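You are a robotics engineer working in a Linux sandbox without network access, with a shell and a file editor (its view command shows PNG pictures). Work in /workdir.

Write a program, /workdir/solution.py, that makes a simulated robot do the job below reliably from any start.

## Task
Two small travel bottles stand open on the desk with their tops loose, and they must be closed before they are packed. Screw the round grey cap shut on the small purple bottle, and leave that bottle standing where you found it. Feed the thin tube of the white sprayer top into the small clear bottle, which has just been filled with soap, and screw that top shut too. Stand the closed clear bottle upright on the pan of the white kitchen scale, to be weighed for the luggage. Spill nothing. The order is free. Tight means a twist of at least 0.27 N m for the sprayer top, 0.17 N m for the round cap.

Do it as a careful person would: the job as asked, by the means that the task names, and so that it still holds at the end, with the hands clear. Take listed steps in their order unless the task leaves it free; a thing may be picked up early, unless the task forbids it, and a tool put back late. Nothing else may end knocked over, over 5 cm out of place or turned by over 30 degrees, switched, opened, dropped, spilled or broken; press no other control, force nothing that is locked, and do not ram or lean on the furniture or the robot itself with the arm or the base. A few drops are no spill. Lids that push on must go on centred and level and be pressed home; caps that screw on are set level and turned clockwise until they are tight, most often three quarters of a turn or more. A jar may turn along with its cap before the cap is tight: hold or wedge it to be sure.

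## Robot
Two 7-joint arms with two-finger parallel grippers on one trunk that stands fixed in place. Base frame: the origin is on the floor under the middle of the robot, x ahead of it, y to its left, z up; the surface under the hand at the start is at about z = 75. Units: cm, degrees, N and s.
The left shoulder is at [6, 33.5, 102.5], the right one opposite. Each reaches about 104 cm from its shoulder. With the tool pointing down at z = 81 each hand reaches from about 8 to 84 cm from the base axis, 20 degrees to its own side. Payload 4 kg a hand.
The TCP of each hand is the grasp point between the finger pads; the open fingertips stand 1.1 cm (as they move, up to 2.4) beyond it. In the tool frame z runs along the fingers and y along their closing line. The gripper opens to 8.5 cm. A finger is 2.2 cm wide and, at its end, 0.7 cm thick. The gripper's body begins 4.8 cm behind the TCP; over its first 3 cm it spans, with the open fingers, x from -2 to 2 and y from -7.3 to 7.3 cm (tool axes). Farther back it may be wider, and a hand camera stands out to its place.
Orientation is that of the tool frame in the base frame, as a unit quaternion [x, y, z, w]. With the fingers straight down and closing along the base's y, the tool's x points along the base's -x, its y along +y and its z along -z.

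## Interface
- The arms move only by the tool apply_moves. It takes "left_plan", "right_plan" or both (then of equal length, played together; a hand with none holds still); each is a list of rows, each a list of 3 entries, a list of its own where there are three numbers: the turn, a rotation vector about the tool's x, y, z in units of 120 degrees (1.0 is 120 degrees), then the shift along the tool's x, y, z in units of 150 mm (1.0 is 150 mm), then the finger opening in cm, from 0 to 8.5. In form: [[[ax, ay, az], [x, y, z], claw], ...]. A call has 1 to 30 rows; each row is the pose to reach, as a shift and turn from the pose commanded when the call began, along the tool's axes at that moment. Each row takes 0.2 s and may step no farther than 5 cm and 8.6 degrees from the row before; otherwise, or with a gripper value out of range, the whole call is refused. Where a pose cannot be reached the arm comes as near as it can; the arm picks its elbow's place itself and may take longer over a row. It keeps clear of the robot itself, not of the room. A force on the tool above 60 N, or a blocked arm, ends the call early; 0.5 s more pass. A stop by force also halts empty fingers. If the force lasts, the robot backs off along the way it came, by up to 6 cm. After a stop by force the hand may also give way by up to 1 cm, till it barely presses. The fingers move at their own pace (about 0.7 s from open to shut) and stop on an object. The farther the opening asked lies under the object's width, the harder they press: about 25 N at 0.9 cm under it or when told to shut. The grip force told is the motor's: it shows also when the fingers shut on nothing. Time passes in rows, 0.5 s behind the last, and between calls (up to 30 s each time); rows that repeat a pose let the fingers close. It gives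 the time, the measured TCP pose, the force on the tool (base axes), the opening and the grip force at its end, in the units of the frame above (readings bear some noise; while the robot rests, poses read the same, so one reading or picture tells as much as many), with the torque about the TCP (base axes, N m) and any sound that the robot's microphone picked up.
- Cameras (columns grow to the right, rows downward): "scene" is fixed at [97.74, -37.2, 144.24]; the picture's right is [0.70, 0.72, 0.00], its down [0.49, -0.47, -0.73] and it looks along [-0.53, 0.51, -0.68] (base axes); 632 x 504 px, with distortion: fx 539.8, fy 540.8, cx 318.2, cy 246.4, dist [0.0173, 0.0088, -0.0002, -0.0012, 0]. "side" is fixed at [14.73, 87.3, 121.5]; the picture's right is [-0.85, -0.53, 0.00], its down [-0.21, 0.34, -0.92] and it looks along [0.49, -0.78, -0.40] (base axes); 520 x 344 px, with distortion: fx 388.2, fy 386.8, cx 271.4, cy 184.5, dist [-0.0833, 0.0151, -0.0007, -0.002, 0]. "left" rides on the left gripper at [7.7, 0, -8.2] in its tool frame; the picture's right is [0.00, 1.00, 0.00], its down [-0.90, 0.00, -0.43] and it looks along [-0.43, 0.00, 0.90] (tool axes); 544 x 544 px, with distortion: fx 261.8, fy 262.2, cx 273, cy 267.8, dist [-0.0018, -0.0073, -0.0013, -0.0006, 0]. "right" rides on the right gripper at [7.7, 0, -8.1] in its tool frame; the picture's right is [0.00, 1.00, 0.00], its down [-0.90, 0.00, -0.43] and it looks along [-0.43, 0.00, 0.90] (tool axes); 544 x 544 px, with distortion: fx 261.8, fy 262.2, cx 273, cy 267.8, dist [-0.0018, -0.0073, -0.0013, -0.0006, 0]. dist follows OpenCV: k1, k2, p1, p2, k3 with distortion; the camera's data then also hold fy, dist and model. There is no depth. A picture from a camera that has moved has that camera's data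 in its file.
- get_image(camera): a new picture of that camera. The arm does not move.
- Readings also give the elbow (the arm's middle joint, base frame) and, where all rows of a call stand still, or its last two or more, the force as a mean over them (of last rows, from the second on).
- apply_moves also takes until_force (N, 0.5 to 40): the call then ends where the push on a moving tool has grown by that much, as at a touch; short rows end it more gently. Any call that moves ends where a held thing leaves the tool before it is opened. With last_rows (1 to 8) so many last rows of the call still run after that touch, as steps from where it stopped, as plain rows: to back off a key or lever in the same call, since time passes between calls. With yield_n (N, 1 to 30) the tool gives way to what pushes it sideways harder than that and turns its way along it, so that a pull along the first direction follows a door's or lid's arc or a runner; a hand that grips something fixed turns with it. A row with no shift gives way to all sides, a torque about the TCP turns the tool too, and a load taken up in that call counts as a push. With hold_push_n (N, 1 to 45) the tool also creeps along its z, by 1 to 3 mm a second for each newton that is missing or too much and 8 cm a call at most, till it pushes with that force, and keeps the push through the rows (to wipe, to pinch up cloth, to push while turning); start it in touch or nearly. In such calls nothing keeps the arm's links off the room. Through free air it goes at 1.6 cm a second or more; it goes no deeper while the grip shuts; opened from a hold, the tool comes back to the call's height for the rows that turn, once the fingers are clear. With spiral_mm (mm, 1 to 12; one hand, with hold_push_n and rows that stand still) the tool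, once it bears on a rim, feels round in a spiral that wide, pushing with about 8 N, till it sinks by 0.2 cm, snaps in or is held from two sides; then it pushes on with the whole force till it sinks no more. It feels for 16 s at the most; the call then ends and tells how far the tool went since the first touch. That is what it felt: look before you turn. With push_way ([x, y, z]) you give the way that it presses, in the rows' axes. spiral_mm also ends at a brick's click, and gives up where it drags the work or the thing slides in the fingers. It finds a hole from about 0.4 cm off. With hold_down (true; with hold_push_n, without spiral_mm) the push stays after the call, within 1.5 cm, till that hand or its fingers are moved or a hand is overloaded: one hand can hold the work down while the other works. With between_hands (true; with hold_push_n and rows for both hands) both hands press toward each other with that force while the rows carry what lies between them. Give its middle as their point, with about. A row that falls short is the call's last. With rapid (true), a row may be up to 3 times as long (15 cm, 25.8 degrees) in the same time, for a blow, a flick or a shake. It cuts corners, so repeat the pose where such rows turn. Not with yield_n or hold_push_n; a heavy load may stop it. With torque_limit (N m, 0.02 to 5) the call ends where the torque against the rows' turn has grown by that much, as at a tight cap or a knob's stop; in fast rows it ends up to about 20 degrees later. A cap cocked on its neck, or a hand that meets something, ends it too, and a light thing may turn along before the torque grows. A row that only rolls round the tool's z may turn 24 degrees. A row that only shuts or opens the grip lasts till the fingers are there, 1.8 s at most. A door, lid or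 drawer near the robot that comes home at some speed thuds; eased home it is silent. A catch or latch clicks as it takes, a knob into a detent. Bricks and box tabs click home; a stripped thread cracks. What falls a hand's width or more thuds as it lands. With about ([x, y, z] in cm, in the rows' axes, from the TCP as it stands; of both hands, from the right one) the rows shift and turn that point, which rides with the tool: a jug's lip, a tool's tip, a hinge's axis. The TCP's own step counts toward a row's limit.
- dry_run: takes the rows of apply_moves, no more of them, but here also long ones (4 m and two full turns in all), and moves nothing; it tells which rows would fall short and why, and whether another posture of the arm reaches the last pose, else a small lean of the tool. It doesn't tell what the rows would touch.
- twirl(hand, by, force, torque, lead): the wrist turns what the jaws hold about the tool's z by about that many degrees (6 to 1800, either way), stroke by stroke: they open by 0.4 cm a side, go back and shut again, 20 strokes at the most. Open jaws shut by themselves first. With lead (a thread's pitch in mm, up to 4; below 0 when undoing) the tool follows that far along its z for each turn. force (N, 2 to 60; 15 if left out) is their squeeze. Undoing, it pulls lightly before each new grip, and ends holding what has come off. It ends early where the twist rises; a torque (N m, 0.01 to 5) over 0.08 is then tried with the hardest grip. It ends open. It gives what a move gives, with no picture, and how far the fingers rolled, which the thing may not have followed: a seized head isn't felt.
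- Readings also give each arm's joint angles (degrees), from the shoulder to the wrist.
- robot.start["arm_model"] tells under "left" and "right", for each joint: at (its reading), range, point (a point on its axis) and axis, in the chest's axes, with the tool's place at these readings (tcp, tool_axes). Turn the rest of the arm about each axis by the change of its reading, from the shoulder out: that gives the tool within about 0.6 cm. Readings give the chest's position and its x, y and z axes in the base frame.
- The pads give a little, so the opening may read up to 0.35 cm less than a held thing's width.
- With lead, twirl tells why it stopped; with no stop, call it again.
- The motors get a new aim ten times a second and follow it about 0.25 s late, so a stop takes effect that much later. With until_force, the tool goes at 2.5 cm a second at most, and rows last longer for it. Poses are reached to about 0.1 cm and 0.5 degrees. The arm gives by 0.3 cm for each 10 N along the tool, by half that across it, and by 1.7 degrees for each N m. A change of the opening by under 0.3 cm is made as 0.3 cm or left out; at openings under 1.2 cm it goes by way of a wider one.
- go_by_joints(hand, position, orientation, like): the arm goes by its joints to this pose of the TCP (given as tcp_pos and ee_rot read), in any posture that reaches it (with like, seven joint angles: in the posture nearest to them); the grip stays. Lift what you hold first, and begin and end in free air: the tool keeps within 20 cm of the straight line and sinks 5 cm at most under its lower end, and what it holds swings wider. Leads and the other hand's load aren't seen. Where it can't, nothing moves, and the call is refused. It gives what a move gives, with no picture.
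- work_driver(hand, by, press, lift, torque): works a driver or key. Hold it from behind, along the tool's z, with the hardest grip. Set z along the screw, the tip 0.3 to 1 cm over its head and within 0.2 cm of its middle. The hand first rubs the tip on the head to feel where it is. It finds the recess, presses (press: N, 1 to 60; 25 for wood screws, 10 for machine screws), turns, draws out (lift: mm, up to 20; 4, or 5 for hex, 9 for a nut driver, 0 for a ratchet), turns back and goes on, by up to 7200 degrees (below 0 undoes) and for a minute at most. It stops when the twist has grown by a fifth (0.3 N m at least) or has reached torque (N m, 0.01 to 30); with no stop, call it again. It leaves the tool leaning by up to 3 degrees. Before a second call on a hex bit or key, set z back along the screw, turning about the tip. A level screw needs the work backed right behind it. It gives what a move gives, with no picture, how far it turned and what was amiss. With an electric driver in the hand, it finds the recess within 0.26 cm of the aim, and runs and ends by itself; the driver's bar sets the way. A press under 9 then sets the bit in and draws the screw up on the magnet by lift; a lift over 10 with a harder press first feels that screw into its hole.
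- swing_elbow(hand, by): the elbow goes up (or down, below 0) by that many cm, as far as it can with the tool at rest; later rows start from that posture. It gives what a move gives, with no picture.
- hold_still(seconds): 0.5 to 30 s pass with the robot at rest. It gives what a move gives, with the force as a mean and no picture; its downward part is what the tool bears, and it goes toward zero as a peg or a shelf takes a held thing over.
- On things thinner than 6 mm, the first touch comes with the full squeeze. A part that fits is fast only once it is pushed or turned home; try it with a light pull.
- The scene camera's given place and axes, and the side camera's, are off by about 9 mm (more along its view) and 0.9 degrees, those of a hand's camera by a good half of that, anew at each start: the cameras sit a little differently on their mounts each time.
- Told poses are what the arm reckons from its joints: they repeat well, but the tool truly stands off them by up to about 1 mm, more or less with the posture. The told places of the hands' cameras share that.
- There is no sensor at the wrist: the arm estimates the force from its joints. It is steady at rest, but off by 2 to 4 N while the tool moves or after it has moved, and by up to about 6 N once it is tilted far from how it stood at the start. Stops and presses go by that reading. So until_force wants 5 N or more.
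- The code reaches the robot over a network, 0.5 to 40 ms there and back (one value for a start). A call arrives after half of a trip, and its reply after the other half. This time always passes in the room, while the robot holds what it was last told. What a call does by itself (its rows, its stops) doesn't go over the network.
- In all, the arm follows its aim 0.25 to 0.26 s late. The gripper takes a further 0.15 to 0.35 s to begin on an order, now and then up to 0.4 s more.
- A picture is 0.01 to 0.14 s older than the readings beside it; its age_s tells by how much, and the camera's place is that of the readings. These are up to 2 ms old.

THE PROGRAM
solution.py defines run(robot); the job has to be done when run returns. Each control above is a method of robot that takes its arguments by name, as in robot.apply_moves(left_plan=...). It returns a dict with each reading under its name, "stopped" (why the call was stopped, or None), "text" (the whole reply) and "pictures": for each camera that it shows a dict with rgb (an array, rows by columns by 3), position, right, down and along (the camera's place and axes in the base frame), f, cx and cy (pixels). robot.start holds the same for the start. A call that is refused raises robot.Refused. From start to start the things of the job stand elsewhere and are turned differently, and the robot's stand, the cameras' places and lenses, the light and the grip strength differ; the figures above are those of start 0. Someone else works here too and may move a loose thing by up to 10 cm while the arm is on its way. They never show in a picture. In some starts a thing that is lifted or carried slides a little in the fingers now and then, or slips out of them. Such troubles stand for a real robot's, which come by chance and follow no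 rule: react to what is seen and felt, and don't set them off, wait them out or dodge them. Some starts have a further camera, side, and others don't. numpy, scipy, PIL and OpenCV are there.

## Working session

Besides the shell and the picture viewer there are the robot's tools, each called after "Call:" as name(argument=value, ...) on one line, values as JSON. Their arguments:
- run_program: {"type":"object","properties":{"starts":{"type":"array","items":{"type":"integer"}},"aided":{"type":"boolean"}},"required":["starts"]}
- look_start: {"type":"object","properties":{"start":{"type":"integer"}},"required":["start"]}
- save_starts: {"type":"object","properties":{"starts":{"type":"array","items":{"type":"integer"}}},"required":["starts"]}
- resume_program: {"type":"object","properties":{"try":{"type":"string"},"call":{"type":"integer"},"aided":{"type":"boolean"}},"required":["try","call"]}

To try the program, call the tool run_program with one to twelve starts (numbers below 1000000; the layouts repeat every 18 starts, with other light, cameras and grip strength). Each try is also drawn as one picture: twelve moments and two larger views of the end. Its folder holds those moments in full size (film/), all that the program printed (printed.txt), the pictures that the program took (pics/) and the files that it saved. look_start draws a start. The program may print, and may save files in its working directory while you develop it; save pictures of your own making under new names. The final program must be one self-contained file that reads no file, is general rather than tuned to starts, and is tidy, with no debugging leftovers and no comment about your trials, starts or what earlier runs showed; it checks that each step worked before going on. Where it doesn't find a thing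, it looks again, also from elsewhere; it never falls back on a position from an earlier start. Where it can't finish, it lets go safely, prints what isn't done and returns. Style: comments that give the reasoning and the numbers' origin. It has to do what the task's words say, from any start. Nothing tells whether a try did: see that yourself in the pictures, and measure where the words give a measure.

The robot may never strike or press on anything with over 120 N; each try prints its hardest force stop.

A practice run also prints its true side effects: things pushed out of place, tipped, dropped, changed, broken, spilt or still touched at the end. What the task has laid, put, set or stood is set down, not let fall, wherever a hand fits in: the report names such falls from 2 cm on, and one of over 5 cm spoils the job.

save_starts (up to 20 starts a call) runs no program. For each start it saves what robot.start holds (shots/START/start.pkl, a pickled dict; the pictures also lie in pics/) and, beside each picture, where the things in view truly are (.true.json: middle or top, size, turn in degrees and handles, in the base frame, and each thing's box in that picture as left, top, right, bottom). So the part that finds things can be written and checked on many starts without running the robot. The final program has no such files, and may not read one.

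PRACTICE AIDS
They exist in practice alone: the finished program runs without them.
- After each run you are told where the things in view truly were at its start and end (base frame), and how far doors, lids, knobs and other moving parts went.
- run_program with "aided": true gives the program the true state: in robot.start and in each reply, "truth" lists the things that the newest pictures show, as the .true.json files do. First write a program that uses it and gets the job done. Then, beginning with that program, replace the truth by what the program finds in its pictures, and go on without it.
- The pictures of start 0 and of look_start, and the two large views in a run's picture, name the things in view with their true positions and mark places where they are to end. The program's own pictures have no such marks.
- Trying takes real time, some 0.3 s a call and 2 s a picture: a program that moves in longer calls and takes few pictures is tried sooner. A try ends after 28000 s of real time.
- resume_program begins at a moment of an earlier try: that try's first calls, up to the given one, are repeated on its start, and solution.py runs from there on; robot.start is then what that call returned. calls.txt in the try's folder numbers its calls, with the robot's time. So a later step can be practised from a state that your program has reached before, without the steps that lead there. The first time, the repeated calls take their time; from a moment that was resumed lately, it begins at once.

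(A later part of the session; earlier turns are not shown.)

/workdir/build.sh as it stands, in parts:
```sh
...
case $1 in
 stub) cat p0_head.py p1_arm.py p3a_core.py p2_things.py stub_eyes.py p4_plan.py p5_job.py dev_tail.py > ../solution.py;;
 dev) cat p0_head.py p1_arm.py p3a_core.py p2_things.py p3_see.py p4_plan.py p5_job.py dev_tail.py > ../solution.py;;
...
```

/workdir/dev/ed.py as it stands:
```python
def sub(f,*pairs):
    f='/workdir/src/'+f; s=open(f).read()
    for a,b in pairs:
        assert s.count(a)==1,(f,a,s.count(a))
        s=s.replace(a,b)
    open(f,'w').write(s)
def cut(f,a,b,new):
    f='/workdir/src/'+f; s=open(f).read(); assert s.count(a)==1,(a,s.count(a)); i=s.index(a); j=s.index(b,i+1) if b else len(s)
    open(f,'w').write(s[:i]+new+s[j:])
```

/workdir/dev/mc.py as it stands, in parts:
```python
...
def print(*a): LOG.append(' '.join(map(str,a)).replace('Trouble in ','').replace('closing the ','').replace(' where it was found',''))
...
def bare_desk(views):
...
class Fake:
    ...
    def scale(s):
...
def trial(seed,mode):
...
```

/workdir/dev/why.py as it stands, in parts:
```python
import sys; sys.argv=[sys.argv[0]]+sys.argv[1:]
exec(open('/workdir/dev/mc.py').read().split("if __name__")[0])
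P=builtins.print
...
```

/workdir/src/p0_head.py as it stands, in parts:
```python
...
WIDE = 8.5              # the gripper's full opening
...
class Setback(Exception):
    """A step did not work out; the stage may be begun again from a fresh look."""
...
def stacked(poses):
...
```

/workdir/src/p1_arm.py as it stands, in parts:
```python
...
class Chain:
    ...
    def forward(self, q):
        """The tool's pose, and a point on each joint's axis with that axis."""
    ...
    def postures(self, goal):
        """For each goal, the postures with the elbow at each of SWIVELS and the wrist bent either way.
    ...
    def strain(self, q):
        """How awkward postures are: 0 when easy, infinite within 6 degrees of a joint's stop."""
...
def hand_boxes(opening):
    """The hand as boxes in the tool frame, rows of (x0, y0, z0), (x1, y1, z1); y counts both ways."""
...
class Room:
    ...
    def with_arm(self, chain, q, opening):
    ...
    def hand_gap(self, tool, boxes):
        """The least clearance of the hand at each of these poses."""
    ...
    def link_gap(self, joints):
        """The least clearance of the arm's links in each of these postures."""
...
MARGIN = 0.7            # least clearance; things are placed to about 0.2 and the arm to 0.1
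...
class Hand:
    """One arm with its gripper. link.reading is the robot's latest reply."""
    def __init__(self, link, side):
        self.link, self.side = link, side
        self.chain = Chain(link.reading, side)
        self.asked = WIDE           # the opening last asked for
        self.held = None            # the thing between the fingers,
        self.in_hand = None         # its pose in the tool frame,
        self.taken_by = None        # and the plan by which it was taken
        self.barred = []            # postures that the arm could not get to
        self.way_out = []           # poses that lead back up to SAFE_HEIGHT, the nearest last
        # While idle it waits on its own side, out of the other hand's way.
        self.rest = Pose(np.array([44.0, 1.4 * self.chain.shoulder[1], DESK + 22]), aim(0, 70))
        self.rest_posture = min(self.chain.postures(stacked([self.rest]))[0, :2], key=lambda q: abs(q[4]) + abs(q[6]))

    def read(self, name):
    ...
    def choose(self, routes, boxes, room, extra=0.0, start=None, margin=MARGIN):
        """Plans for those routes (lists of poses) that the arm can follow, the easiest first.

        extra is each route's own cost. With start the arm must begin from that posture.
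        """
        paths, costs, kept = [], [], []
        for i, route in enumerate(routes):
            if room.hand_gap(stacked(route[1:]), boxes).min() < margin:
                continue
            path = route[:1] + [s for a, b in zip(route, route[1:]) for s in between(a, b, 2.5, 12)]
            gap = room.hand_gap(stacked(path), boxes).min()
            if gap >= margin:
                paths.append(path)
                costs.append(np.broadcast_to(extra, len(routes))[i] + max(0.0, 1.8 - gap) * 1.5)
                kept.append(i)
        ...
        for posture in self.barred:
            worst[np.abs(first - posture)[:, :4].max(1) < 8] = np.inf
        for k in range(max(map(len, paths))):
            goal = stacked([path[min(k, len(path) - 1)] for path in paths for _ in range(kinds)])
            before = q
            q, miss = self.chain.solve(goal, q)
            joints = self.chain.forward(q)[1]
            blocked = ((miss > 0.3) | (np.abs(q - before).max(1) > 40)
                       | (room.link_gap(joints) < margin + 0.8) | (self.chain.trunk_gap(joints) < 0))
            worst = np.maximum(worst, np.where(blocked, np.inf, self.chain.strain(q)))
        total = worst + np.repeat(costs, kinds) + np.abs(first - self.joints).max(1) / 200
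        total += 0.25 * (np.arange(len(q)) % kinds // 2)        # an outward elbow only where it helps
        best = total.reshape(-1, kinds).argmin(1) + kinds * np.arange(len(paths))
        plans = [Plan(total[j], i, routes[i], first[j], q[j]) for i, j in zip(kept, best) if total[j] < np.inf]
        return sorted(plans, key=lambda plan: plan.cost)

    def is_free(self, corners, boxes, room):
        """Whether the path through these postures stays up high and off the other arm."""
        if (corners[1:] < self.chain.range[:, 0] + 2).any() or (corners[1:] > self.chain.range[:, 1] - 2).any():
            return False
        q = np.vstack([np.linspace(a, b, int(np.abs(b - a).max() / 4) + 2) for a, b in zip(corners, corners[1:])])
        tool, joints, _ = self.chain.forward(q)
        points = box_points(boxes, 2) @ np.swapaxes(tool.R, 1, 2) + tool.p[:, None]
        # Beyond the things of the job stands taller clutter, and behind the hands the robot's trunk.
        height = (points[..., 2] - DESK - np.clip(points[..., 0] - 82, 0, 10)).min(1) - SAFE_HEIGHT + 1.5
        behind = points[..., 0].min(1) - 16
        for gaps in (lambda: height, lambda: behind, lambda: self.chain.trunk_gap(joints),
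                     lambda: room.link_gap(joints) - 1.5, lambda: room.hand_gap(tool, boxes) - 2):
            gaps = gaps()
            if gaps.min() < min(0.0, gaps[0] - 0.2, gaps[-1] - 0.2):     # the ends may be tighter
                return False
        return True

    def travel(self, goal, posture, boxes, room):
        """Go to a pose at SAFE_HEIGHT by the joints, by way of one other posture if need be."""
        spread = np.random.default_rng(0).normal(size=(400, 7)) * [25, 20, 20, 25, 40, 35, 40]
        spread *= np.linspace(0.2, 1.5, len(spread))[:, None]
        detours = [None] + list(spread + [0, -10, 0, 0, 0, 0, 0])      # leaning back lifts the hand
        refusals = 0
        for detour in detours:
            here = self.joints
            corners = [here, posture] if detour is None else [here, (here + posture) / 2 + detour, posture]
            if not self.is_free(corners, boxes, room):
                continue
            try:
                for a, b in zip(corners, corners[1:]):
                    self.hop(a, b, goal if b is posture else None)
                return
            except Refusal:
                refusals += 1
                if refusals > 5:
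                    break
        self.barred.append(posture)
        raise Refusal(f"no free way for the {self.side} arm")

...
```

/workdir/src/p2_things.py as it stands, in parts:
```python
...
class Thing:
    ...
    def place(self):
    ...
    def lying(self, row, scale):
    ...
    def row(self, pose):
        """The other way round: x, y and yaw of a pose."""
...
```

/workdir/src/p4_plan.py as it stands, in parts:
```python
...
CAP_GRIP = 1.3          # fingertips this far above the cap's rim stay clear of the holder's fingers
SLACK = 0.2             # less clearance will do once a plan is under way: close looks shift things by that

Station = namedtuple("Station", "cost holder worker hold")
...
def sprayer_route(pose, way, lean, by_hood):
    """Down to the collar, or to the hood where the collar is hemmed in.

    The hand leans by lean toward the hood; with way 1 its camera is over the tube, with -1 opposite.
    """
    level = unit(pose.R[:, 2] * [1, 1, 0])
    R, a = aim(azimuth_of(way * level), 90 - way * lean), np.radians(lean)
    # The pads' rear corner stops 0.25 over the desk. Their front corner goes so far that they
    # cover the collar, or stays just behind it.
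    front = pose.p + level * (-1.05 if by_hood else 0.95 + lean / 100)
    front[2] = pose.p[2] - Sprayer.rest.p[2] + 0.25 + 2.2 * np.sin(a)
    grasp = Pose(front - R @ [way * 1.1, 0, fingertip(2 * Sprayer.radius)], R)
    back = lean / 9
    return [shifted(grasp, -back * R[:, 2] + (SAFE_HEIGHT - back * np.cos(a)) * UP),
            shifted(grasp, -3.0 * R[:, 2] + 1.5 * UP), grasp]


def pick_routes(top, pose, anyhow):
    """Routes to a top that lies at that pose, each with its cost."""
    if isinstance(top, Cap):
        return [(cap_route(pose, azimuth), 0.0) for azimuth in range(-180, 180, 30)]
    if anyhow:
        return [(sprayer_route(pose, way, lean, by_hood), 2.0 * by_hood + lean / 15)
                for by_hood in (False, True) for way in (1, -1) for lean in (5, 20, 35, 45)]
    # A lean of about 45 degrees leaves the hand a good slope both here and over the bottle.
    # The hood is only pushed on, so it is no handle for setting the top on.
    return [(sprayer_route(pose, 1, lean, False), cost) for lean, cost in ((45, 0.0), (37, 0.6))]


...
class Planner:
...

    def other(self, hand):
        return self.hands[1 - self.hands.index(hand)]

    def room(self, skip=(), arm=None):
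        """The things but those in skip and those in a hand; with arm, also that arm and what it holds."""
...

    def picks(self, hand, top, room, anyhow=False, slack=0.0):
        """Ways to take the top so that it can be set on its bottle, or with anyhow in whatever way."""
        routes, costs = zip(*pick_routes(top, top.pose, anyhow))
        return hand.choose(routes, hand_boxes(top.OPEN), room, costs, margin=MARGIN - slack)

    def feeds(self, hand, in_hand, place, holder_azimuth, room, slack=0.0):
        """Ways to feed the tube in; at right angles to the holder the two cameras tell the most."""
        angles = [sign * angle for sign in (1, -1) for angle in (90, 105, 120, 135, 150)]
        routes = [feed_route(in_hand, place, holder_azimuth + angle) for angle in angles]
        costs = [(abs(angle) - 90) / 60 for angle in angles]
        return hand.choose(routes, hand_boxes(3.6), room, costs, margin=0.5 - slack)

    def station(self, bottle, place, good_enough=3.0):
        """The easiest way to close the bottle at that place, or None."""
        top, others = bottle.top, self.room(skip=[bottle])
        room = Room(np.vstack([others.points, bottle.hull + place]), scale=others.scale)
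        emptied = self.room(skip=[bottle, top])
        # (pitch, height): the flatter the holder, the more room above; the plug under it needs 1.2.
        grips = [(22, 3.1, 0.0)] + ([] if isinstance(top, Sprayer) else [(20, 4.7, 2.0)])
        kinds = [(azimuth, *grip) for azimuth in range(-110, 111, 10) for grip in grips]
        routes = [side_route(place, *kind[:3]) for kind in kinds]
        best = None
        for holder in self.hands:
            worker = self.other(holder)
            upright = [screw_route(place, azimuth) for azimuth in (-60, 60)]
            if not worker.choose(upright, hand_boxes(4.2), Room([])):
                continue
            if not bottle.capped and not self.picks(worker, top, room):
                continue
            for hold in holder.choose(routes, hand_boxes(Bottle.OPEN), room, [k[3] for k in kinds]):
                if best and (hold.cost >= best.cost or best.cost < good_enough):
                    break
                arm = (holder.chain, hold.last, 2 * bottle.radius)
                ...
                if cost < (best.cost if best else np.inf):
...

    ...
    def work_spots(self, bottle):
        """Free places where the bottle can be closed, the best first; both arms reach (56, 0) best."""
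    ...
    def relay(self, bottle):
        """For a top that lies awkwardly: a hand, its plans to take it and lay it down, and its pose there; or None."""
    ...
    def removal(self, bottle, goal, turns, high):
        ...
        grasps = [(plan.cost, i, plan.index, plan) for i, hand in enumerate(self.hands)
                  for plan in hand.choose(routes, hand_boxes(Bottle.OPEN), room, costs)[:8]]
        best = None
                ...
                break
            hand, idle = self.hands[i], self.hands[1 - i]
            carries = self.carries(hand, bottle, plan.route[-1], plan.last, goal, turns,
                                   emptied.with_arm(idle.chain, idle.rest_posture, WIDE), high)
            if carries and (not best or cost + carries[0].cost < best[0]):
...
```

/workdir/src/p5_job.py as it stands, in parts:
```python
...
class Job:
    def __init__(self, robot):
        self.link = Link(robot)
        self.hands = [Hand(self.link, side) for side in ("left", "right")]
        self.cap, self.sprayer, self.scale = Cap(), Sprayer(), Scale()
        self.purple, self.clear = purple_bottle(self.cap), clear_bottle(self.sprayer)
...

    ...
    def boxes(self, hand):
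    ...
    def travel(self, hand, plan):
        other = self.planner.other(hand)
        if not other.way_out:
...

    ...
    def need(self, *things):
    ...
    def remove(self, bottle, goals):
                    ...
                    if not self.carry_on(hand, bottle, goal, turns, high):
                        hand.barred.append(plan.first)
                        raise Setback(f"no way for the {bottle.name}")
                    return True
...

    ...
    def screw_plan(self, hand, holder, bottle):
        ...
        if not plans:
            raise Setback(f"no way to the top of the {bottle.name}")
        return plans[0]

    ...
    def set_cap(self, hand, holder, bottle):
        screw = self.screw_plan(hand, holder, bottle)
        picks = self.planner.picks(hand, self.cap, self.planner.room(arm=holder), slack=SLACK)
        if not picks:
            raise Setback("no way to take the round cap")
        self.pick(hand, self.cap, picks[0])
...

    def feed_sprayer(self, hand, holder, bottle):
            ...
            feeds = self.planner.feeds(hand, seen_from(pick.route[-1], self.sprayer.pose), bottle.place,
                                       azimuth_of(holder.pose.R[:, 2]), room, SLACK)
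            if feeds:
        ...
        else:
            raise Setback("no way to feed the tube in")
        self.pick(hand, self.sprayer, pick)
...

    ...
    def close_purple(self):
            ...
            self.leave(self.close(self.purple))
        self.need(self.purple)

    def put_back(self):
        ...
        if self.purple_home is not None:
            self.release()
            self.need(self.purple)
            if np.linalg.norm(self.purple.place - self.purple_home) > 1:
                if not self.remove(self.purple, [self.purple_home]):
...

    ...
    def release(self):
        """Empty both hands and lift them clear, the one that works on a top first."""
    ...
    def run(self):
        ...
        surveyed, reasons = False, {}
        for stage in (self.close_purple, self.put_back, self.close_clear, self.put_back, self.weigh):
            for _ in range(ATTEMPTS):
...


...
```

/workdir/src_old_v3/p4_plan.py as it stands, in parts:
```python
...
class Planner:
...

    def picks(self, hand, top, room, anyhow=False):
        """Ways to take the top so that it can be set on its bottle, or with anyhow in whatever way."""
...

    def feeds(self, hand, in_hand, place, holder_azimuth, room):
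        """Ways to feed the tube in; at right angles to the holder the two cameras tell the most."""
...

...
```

```bash
cd /workdir; pkill -f dev/mc.py; sleep 1; pkill -f dev/mc.py; python - <<'EOF'
import sys,re; sys.path.insert(0,'/workdir/dev')
from ed import *
sub('p4_plan.py',
('''anyhow=False, slack=0.0):''','''anyhow=False):'''),(''', costs, margin=MARGIN - slack)''',''', costs)'''),
('''holder_azimuth, room, slack=0.0):''','''holder_azimuth, room):'''),('margin=0.5 - slack)','margin=0.5)'),
('''SLACK = 0.2             # less clearance will do once a plan is under way: close looks shift things by that
''',''),
('''    def other(self, hand):
        return self.hands[1 - self.hands.index(hand)]

''',''),('worker = self.other(holder)','worker = holder.other'),
('''            hand, idle = self.hands[i], self.hands[1 - i]
''','''            hand = self.hands[i]
'''),('emptied.with_arm(idle.chain, idle.rest_posture, WIDE)','emptied.with_arm(hand.other.chain, hand.other.rest_posture, WIDE)'))
sub('p1_arm.py',('''        self.asked = WIDE  ''','''        self.other = None           # the robot's other hand
        self.asked = WIDE  '''),
('''        paths, costs, kept = [], [], []
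''','''        # Once a plan is under way less room will do: close looks shift things, and the elbows stray.
        margin, link_margin = (margin - 0.2, 0.6) if self.held or self.other.held else (margin, 1.5)
        paths, costs, kept = [], [], []
'''),('(room.link_gap(joints) < margin + 0.8)','(room.link_gap(joints) < link_margin)'),('if refusals > 5:','if refusals > 20:'))
f='/workdir/src/p5_job.py'; s=open(f).read()
s=s.replace(', slack=SLACK)',')').replace(', room, SLACK)',', room)').replace('self.planner.other(hand)','hand.other'); open(f,'w').write(s)
sub('p5_job.py',('''        self.hands = [Hand(self.link, side) for side in ("left", "right")]
''','''        self.hands = left, right = [Hand(self.link, side) for side in ("left", "right")]
        left.other, right.other = right, left
'''),
('''            self.release()
            self.need(self.purple)
''','''            self.need(self.purple)
'''),('self.close_clear, self.put_back, self.weigh):','self.close_clear, self.weigh, self.put_back):'),
('''                        hand.barred.append(plan.first)
                        raise Setback(f"no way for the {bottle.name}")''','''                        raise hand.dead_end(f"no way for the {bottle.name}")'''),
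('''raise Setback(f"no way to the top of''','''raise holder.dead_end(f"no way to the top of'''),
('''raise Setback("no way to take the round''','''raise holder.dead_end("no way to take the round'''),
('''raise Setback("no way to feed''','''raise holder.dead_end("no way to feed'''),
('''            room = self.planner.room(arm=hand.other)
            hand.travel(hand.rest, hand.rest_posture, self.boxes(hand), room)''','''            hand.travel(hand.rest, hand.rest_posture, self.boxes(hand), self.planner.room(arm=hand.other))'''))
sub('p1_arm.py',('''    def is_free(self''','''    def dead_end(self, what):
        """The setback where the job cannot go on from this grasp; another one will be chosen next time."""
        self.barred.append(self.taken_by.first)
        return Setback(what)

    def is_free(self'''),('postures that the arm could not get to','postures that the arm could not get to, or on from'))
EOF
grep -n "other" src/p5_job.py dev/tplan.py | head -20; python dev/mc.py plain ,309,307 | cut -c1-300;  python dev/mc.py drop ,24,35 | cut -c1-400; python dev/why.py drop 35
```

```text
src/p5_job.py:21:        left.other, right.other = right, left
src/p5_job.py:39:        other = hand.other
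src/p5_job.py:40:        if not other.way_out:
src/p5_job.py:42:                self.park(other)
src/p5_job.py:45:                self.park(other)
src/p5_job.py:46:        hand.travel(plan.route[0], plan.first, self.boxes(hand), self.planner.room(arm=other))
src/p5_job.py:50:            hand.travel(hand.rest, hand.rest_posture, self.boxes(hand), self.planner.room(arm=hand.other))
src/p5_job.py:77:        room = self.planner.room(arm=hand.other) if hand.other.way_out else Room([])
src/p5_job.py:87:        """Find all things afresh; if one is missing, look again from other places."""
src/p5_job.py:185:        other = hand.other
src/p5_job.py:186:        self.park(other)
src/p5_job.py:188:                                     self.planner.room(arm=other), high)
src/p5_job.py:246:        near = [other for other in (self.purple, self.clear)        # within the length of a hand
src/p5_job.py:247:                if other.pose is not None and 0 < np.linalg.norm(other.place - place) < 18]
src/p5_job.py:248:        return any(self.remove(other, self.planner.far_spots(other, place))
src/p5_job.py:249:                   for other in sorted(near, key=lambda other: np.linalg.norm(other.place - place)))
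309 ok n190 13s ki[40 31] pu[ 56 -24] cl[79 -9] sp[ 68 -10] ro[ 52 -17]  ['purple bottle: no way to take the round cap']
307 ok n140 10s ki[54 24] pu[ 68 -20] cl[ 87 -16] sp[72 -6] ro[ 57 -12]  
2 of 2
24 ok n241 12s ki[49 16] pu[53 -3] cl[78  5] sp[ 68 -10] ro[ 52 -17] sprayer top->[  57.   -5. -110.] {('r', 'clear bottle'): 98} ['clear bottle: the sprayer top does not go on']
35 FAIL n156 14s ki[44 35] pu[ 59 -29] cl[79  7] sp[62 -6] ro[ 47 -12] sprayer top->[  68.   -7. -177.]  ['clear bottle: the right arm was stopped: the thing left the tool', 'clear bottle: no two hands get at the clear bottle and its top', 'standing the clear bottle on the scale: it is not closed', 'Not done: clear bottle (no two hands get at the clear bottle and its top)', 'Not done: standing the
1 of 2
 free bottle spots 81 top spots 50 picks [0, 0] anyhow [0, 0]
35 FAIL n156 15s ki[44 35] pu[ 59 -29] cl[79  7] sp[62 -6] ro[ 47 -12] sprayer top->[  68.   -7. -177.]  ['clear bottle: the right arm was stopped: th
```

```bash
cd /workdir; cat > dev/w2.py <<'EOF'
import sys
exec(open('/workdir/dev/mc.py').read().split("if __name__")[0])
P=builtins.print
old=Planner.picks; seen=[0]
def picks(s,hand,top,room,anyhow=False):
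    r=old(s,hand,top,room,anyhow)
    if not r and (anyhow or sys._getframe(1).f_code.co_name=='set_cap') and seen[0]<2:
        seen[0]+=1; P(hand.side,top.row(top.pose).round(1),top.place.round(1),[(t.name,t.place.round()) for t in s.things if t.place is not None])
        for route,c in pick_routes(top,top.pose,anyhow)[:12]:
            q=hand.chain.postures(stacked(route)); 
            J=hand.chain.forward(q[-1])[1]
            P(room.hand_gap(stacked(route),hand_boxes(top.OPEN)).round(2),hand.chain.strain(q).max(0).round(1),room.link_gap(J).round(1))
    return r
Planner.picks=picks
trial(int(sys.argv[2]),sys.argv[1])
EOF
python dev/w2.py drop 35 | head -14; python dev/w2.py plain 309
```

```text
left [  68.4   -7.5 -176.4] [68.4 -7.5 76.3] [('kitchen scale', array([53., 40., 75.])), ('purple bottle', array([ 59., -29.,  75.])), ('clear bottle', array([56.,  8., 75.])), ('sprayer top', array([68., -8., 76.]))]
[13.97  3.07  0.88] [inf inf inf inf inf inf] [14.2 14.2 14.3 14.3 14.5 14.5]
[13.96  3.15  0.88] [inf inf inf inf inf inf] [13.3 13.3 13.6 13.6 14.  14. ]
[13.94  2.98  0.88] [inf inf inf inf inf inf] [10.  10.  10.4 10.3 11.1 11. ]
[13.92  2.7   0.88] [inf inf inf inf inf inf] [7.8 7.8 8.1 8.1 8.9 8.9]
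[13.97  3.07  0.88] [inf inf inf inf inf inf] [14.2 14.2 14.3 14.3 14.5 14.5]
[13.96  3.15  0.88] [inf inf inf inf inf inf] [13.3 13.3 13.6 13.6 14.  14. ]
[13.94  2.98  0.88] [inf inf inf inf inf inf] [10.  10.  10.4 10.3 11.1 11. ]
[13.92  2.7   0.88] [inf inf inf inf inf inf] [7.8 7.8 8.1 8.1 8.9 8.9]
[13.97  3.28  0.97] [inf inf inf inf inf inf] [14.2 14.2 14.3 14.3 14.6 14.5]
[13.96  3.55  0.96] [inf inf inf inf inf inf] [13.1 13.1 13.4 13.4 13.9 13.9]
[13.94  3.44  0.94] [inf inf inf inf inf inf] [10.  10.  10.3 10.3 11.  11. ]
[13.92  3.28  0.92] [inf inf inf inf inf inf] [7.9 7.9 8.1 8.1 8.9 8.9]
right [  68.4   -7.5 -176.4] [68.4 -7.5 76.3] [('kitchen scale', array([53., 40., 75.])), ('purple bottle', array([ 59., -29.,  75.])), ('clear bottle', array([56.,  8., 75.])), ('sprayer top', array([68., -8., 76.]))]
right [ 51.9 -16.9   0. ] [ 51.9 -16.9  75. ] [('kitchen scale', array([49., 37., 75.])), ('purple bottle', array([ 56., -24.,  75.])), ('clear bottle', array([79., -9., 75.])), ('sprayer top', array([ 67., -11.,  76.])), ('round cap', array([ 52., -17.,  75.]))]
[2.83 0.16 0.  ] [1.9 inf 0.3 1.6 0.  0.2] [5.1 5.1 5.1 5.1 5.1 5.1]
[3.3  0.03 0.  ] [inf inf inf 1.6 1.5 0.2] [5.1 5.1 5.1 5.1 5.1 5.1]
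[5.24 0.   0.  ] [0.2 inf 2.2 1.6 inf 0.2] [5.1 5.1 5.1 5.1 5.1 5.1]
[5.88 0.   0.  ] [0.  inf 0.  1.6 0.8 0.2] [5.1 5.1 5.1 5.1 5.1 5.1]
[3.91 0.   0.  ] [0.  inf 0.  1.6 0.  0.2] [5.1 5.1 5.1 5.1 5.1 5.1]
[2.74 0.   0.  ] [0.  inf 0.  1.6 0.  0.2] [5.1 5.1 5.1 5.1 5.1 5.1]
[2.83 0.16 0.  ] [0.  inf 0.  2.  0.  0.2] [5.1 5.1 5.1 5.1 5.1 5.1]
[3.3  0.03 0.  ] [0.  inf 0.  inf 0.  1.7] [5.1 5.1 5.1 5.1 5.1 5.1]
[5.24 1.06 0.16] [0.  inf 0.  3.1 0.  inf] [5.1 5.1 5.1 5.1 5.1 5.1]
[5.88 1.33 0.48] [0.  inf 0.  1.6 0.  0.8] [5.1 5.1 5.1 5.1 5.1 5.1]
[3.91 0.   0.  ] [0.  inf 0.  1.6 0.  0.2] [5.1 5.1 5.1 5.1 5.1 5.1]
[2.74 0.   0.  ] [0.  inf 0.  1.6 0.  0.2] [5.1 5.1 5.1 5.1 5.1 5.1]
```

```bash
cd /workdir; python dev/w2.py drop 35 | tail -12; python - <<'EOF'
exec(open('/workdir/dev/mc.py').read().split("if __name__")[0])
j=Job(Fake()); builtins.print(j.hands[0].chain.lengths,j.hands[0].chain.range.T)
for x in (60,64,68,72,76,80):
    out=[]
    for yaw in range(-180,180,30):
        j.sprayer.pose=j.sprayer.lying(np.array([x,-7.,yaw]),None)
        out.append(sum(len(j.planner.picks(h,j.sprayer,j.planner.room(),True)) for h in j.hands))
    builtins.print(x,out)
EOF
```

```text
[13.97  3.07  0.88] [inf inf inf inf inf inf] [14.3 14.3 14.3 14.3 14.3 14.3]
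[13.96  3.15  0.88] [inf inf inf inf inf inf] [13.3 13.3 13.5 13.5 13.9 13.9]
[13.94  2.98  0.88] [inf inf inf inf inf inf] [11.4 11.4 11.7 11.7 12.5 12.5]
[13.92  2.7   0.88] [inf inf inf inf inf inf] [10.2 10.2 10.5 10.5 11.4 11.4]
[13.97  3.07  0.88] [inf inf inf inf inf inf] [14.3 14.3 14.3 14.3 14.3 14.3]
[13.96  3.15  0.88] [inf inf inf inf inf inf] [13.3 13.3 13.5 13.5 13.9 13.9]
[13.94  2.98  0.88] [inf inf inf inf inf inf] [11.4 11.4 11.7 11.7 12.5 12.5]
[13.92  2.7   0.88] [inf inf inf inf inf inf] [10.2 10.2 10.5 10.5 11.4 11.4]
[13.97  3.28  0.97] [inf inf inf inf inf inf] [14.5 14.5 14.5 14.5 14.5 14.5]
[13.96  3.55  0.96] [inf inf inf inf inf inf] [13.3 13.3 13.5 13.5 14.  14. ]
[13.94  3.44  0.94] [inf inf inf inf inf inf] [11.5 11.5 11.8 11.8 12.7 12.6]
[13.92  3.28  0.92] [inf inf inf inf inf inf] [10.4 10.4 10.6 10.6 11.6 11.6]
[42.07632353 31.44035209 30.95000808] [[-175. -126. -175.    2. -175. -117. -175.]
 [ 175.  126.  175.  145.  175.  117.  175.]]
60 [6, 8, 22, 24, 32, 32, 32, 32, 24, 18, 18, 10]
64 [4, 4, 12, 24, 32, 32, 32, 32, 16, 16, 14, 4]
68 [2, 2, 2, 16, 30, 30, 30, 28, 16, 16, 8, 2]
72 [0, 0, 0, 8, 22, 28, 28, 24, 16, 16, 0, 0]
76 [0, 0, 0, 4, 12, 24, 26, 18, 12, 8, 0, 0]
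80 [0, 0, 0, 0, 8, 20, 20, 12, 12, 0, 0, 0]
```

```bash
cd /workdir; python - <<'EOF'
import sys,re; sys.path.insert(0,'/workdir/dev')
from ed import *
sub('p4_plan.py',
('''    The hand leans by lean toward the hood; with way 1 its camera is over the tube, with -1 opposite.''',
'''    The hand leans by lean toward the hood (below 0, toward the tube). With way 1 its camera is on
    the tube's side, with -1 opposite.'''),
('''    # The pads' rear corner stops''','''    # The pads' lower corner stops'''),
('''+ 0.25 + 2.2 * np.sin(a)''','''+ 0.25 + 2.2 * max(np.sin(a), 0.0)'''),
('back = lean / 9','back = abs(lean) / 9'),
('''        return [(sprayer_route(pose, way, lean, by_hood), 2.0 * by_hood + lean / 15)
                for by_hood in (False, True) for way in (1, -1) for lean in (5, 20, 35, 45)]''',
'''        return [(sprayer_route(pose, way, lean, by_hood), 2.0 * by_hood + abs(lean) / 15)
                for lean in (-35, -20, 5, 20, 35, 45) for way in (1, -1) for by_hood in {False, lean > 0}]'''))
EOF
cat > dev/w3.py <<'EOF'
exec(open('/workdir/dev/mc.py').read().split("if __name__")[0])
j=Job(Fake()); j.planner.on_desk+=bare_desk(None)
j.scale.pose=j.scale.lying(np.array([49.,25,0]),None); j.clear.pose=j.clear.lying(np.array([78.,8,0]),None); j.purple.pose=j.purple.lying(np.array([50.,-30,0]),None); j.purple.capped=True
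for x in (48,60,68,74,80):
    out=[]
    for yaw in range(-180,180,45):
        j.sprayer.pose=j.sprayer.lying(np.array([x,-9.,yaw]),None)
        out.append('W' if j.planner.work_spots(j.clear) else 'R' if j.planner.relay(j.clear) else '-%d'%sum(len(j.planner.picks(h,j.sprayer,j.planner.room(),True)) for h in j.hands))
    builtins.print(x,out,flush=True)
EOF
time python dev/w3.py
```

```text
48 ['R', 'W', 'W', 'W', 'W', 'W', 'W', 'W']
60 ['R', 'R', 'W', 'W', 'W', 'W', 'W', 'W']
68 ['R', 'R', 'W', 'W', 'W', 'W', 'W', 'R']
74 ['-8', '-4', 'W', 'W', 'W', 'W', 'W', '-8']
80 ['-6', '-4', '-0', 'W', 'W', 'W', '-0', '-4']
real	3m33.888s
user	3m32.917s
sys	0m0.708s
```

```bash
cd /workdir; ls; cat build.sh; wc -l src/*; ls dev
```

```text
__pycache__
build.sh
dev
pics
runs
shots
solution.py
src
src_old_v1
src_old_v2
src_old_v3
start0
tab.py
#!/bin/bash
cd /workdir/src
case $1 in
 stub) cat p0_head.py p1_arm.py p3a_core.py p2_things.py stub_eyes.py p4_plan.py p5_job.py dev_tail.py > ../solution.py;;
 dev) cat p0_head.py p1_arm.py p3a_core.py p2_things.py p3_see.py p4_plan.py p5_job.py dev_tail.py > ../solution.py;;
 final) cat p0_head.py p1_arm.py p3a_core.py p2_things.py p3_see.py p4_plan.py p5_job.py | grep -v '^ *note(' > ../solution.py;;
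esac
python -m py_compile ../solution.py
   83 src/dev_tail.py
   97 src/p0_head.py
  361 src/p1_arm.py
  171 src/p2_things.py
  234 src/p3_see.py
  211 src/p3a_core.py
  284 src/p4_plan.py
  474 src/p5_job.py
   33 src/stub_eyes.py
 1948 total
bare.py
base.py
c1.py
c2.py
c3.py
c4.py
cal.pkl
d1.py
d2.py
d3.py
d4.py
data.py
e1.py
e10.py
e11.py
e2.py
e3.py
e4.py
e5.py
e6.py
e7.py
e8.py
e9.py
ed.py
f1.py
f2.py
f3.py
f4.py
final_v3.py
g1.py
g2.py
g2s.py
h1.py
inject.py
k1.py
k10.py
k11.py
k12.py
k13.py
k2.py
k2s.py
k3.py
k4.py
k5.py
k6.py
k7.py
k8.py
k9.py
kin.py
lv.py
m1.py
m2.py
mc.py
mc_drop.txt
mc_move.txt
mc_plain.txt
mont.py
r1.py
rp.py
s1.py
s2.py
see.py
tplan.py
tr.py
truecal.pkl
w2.py
w3.py
why.png
why.py
x_sp.py
x_tol.py
x_tw.py
```

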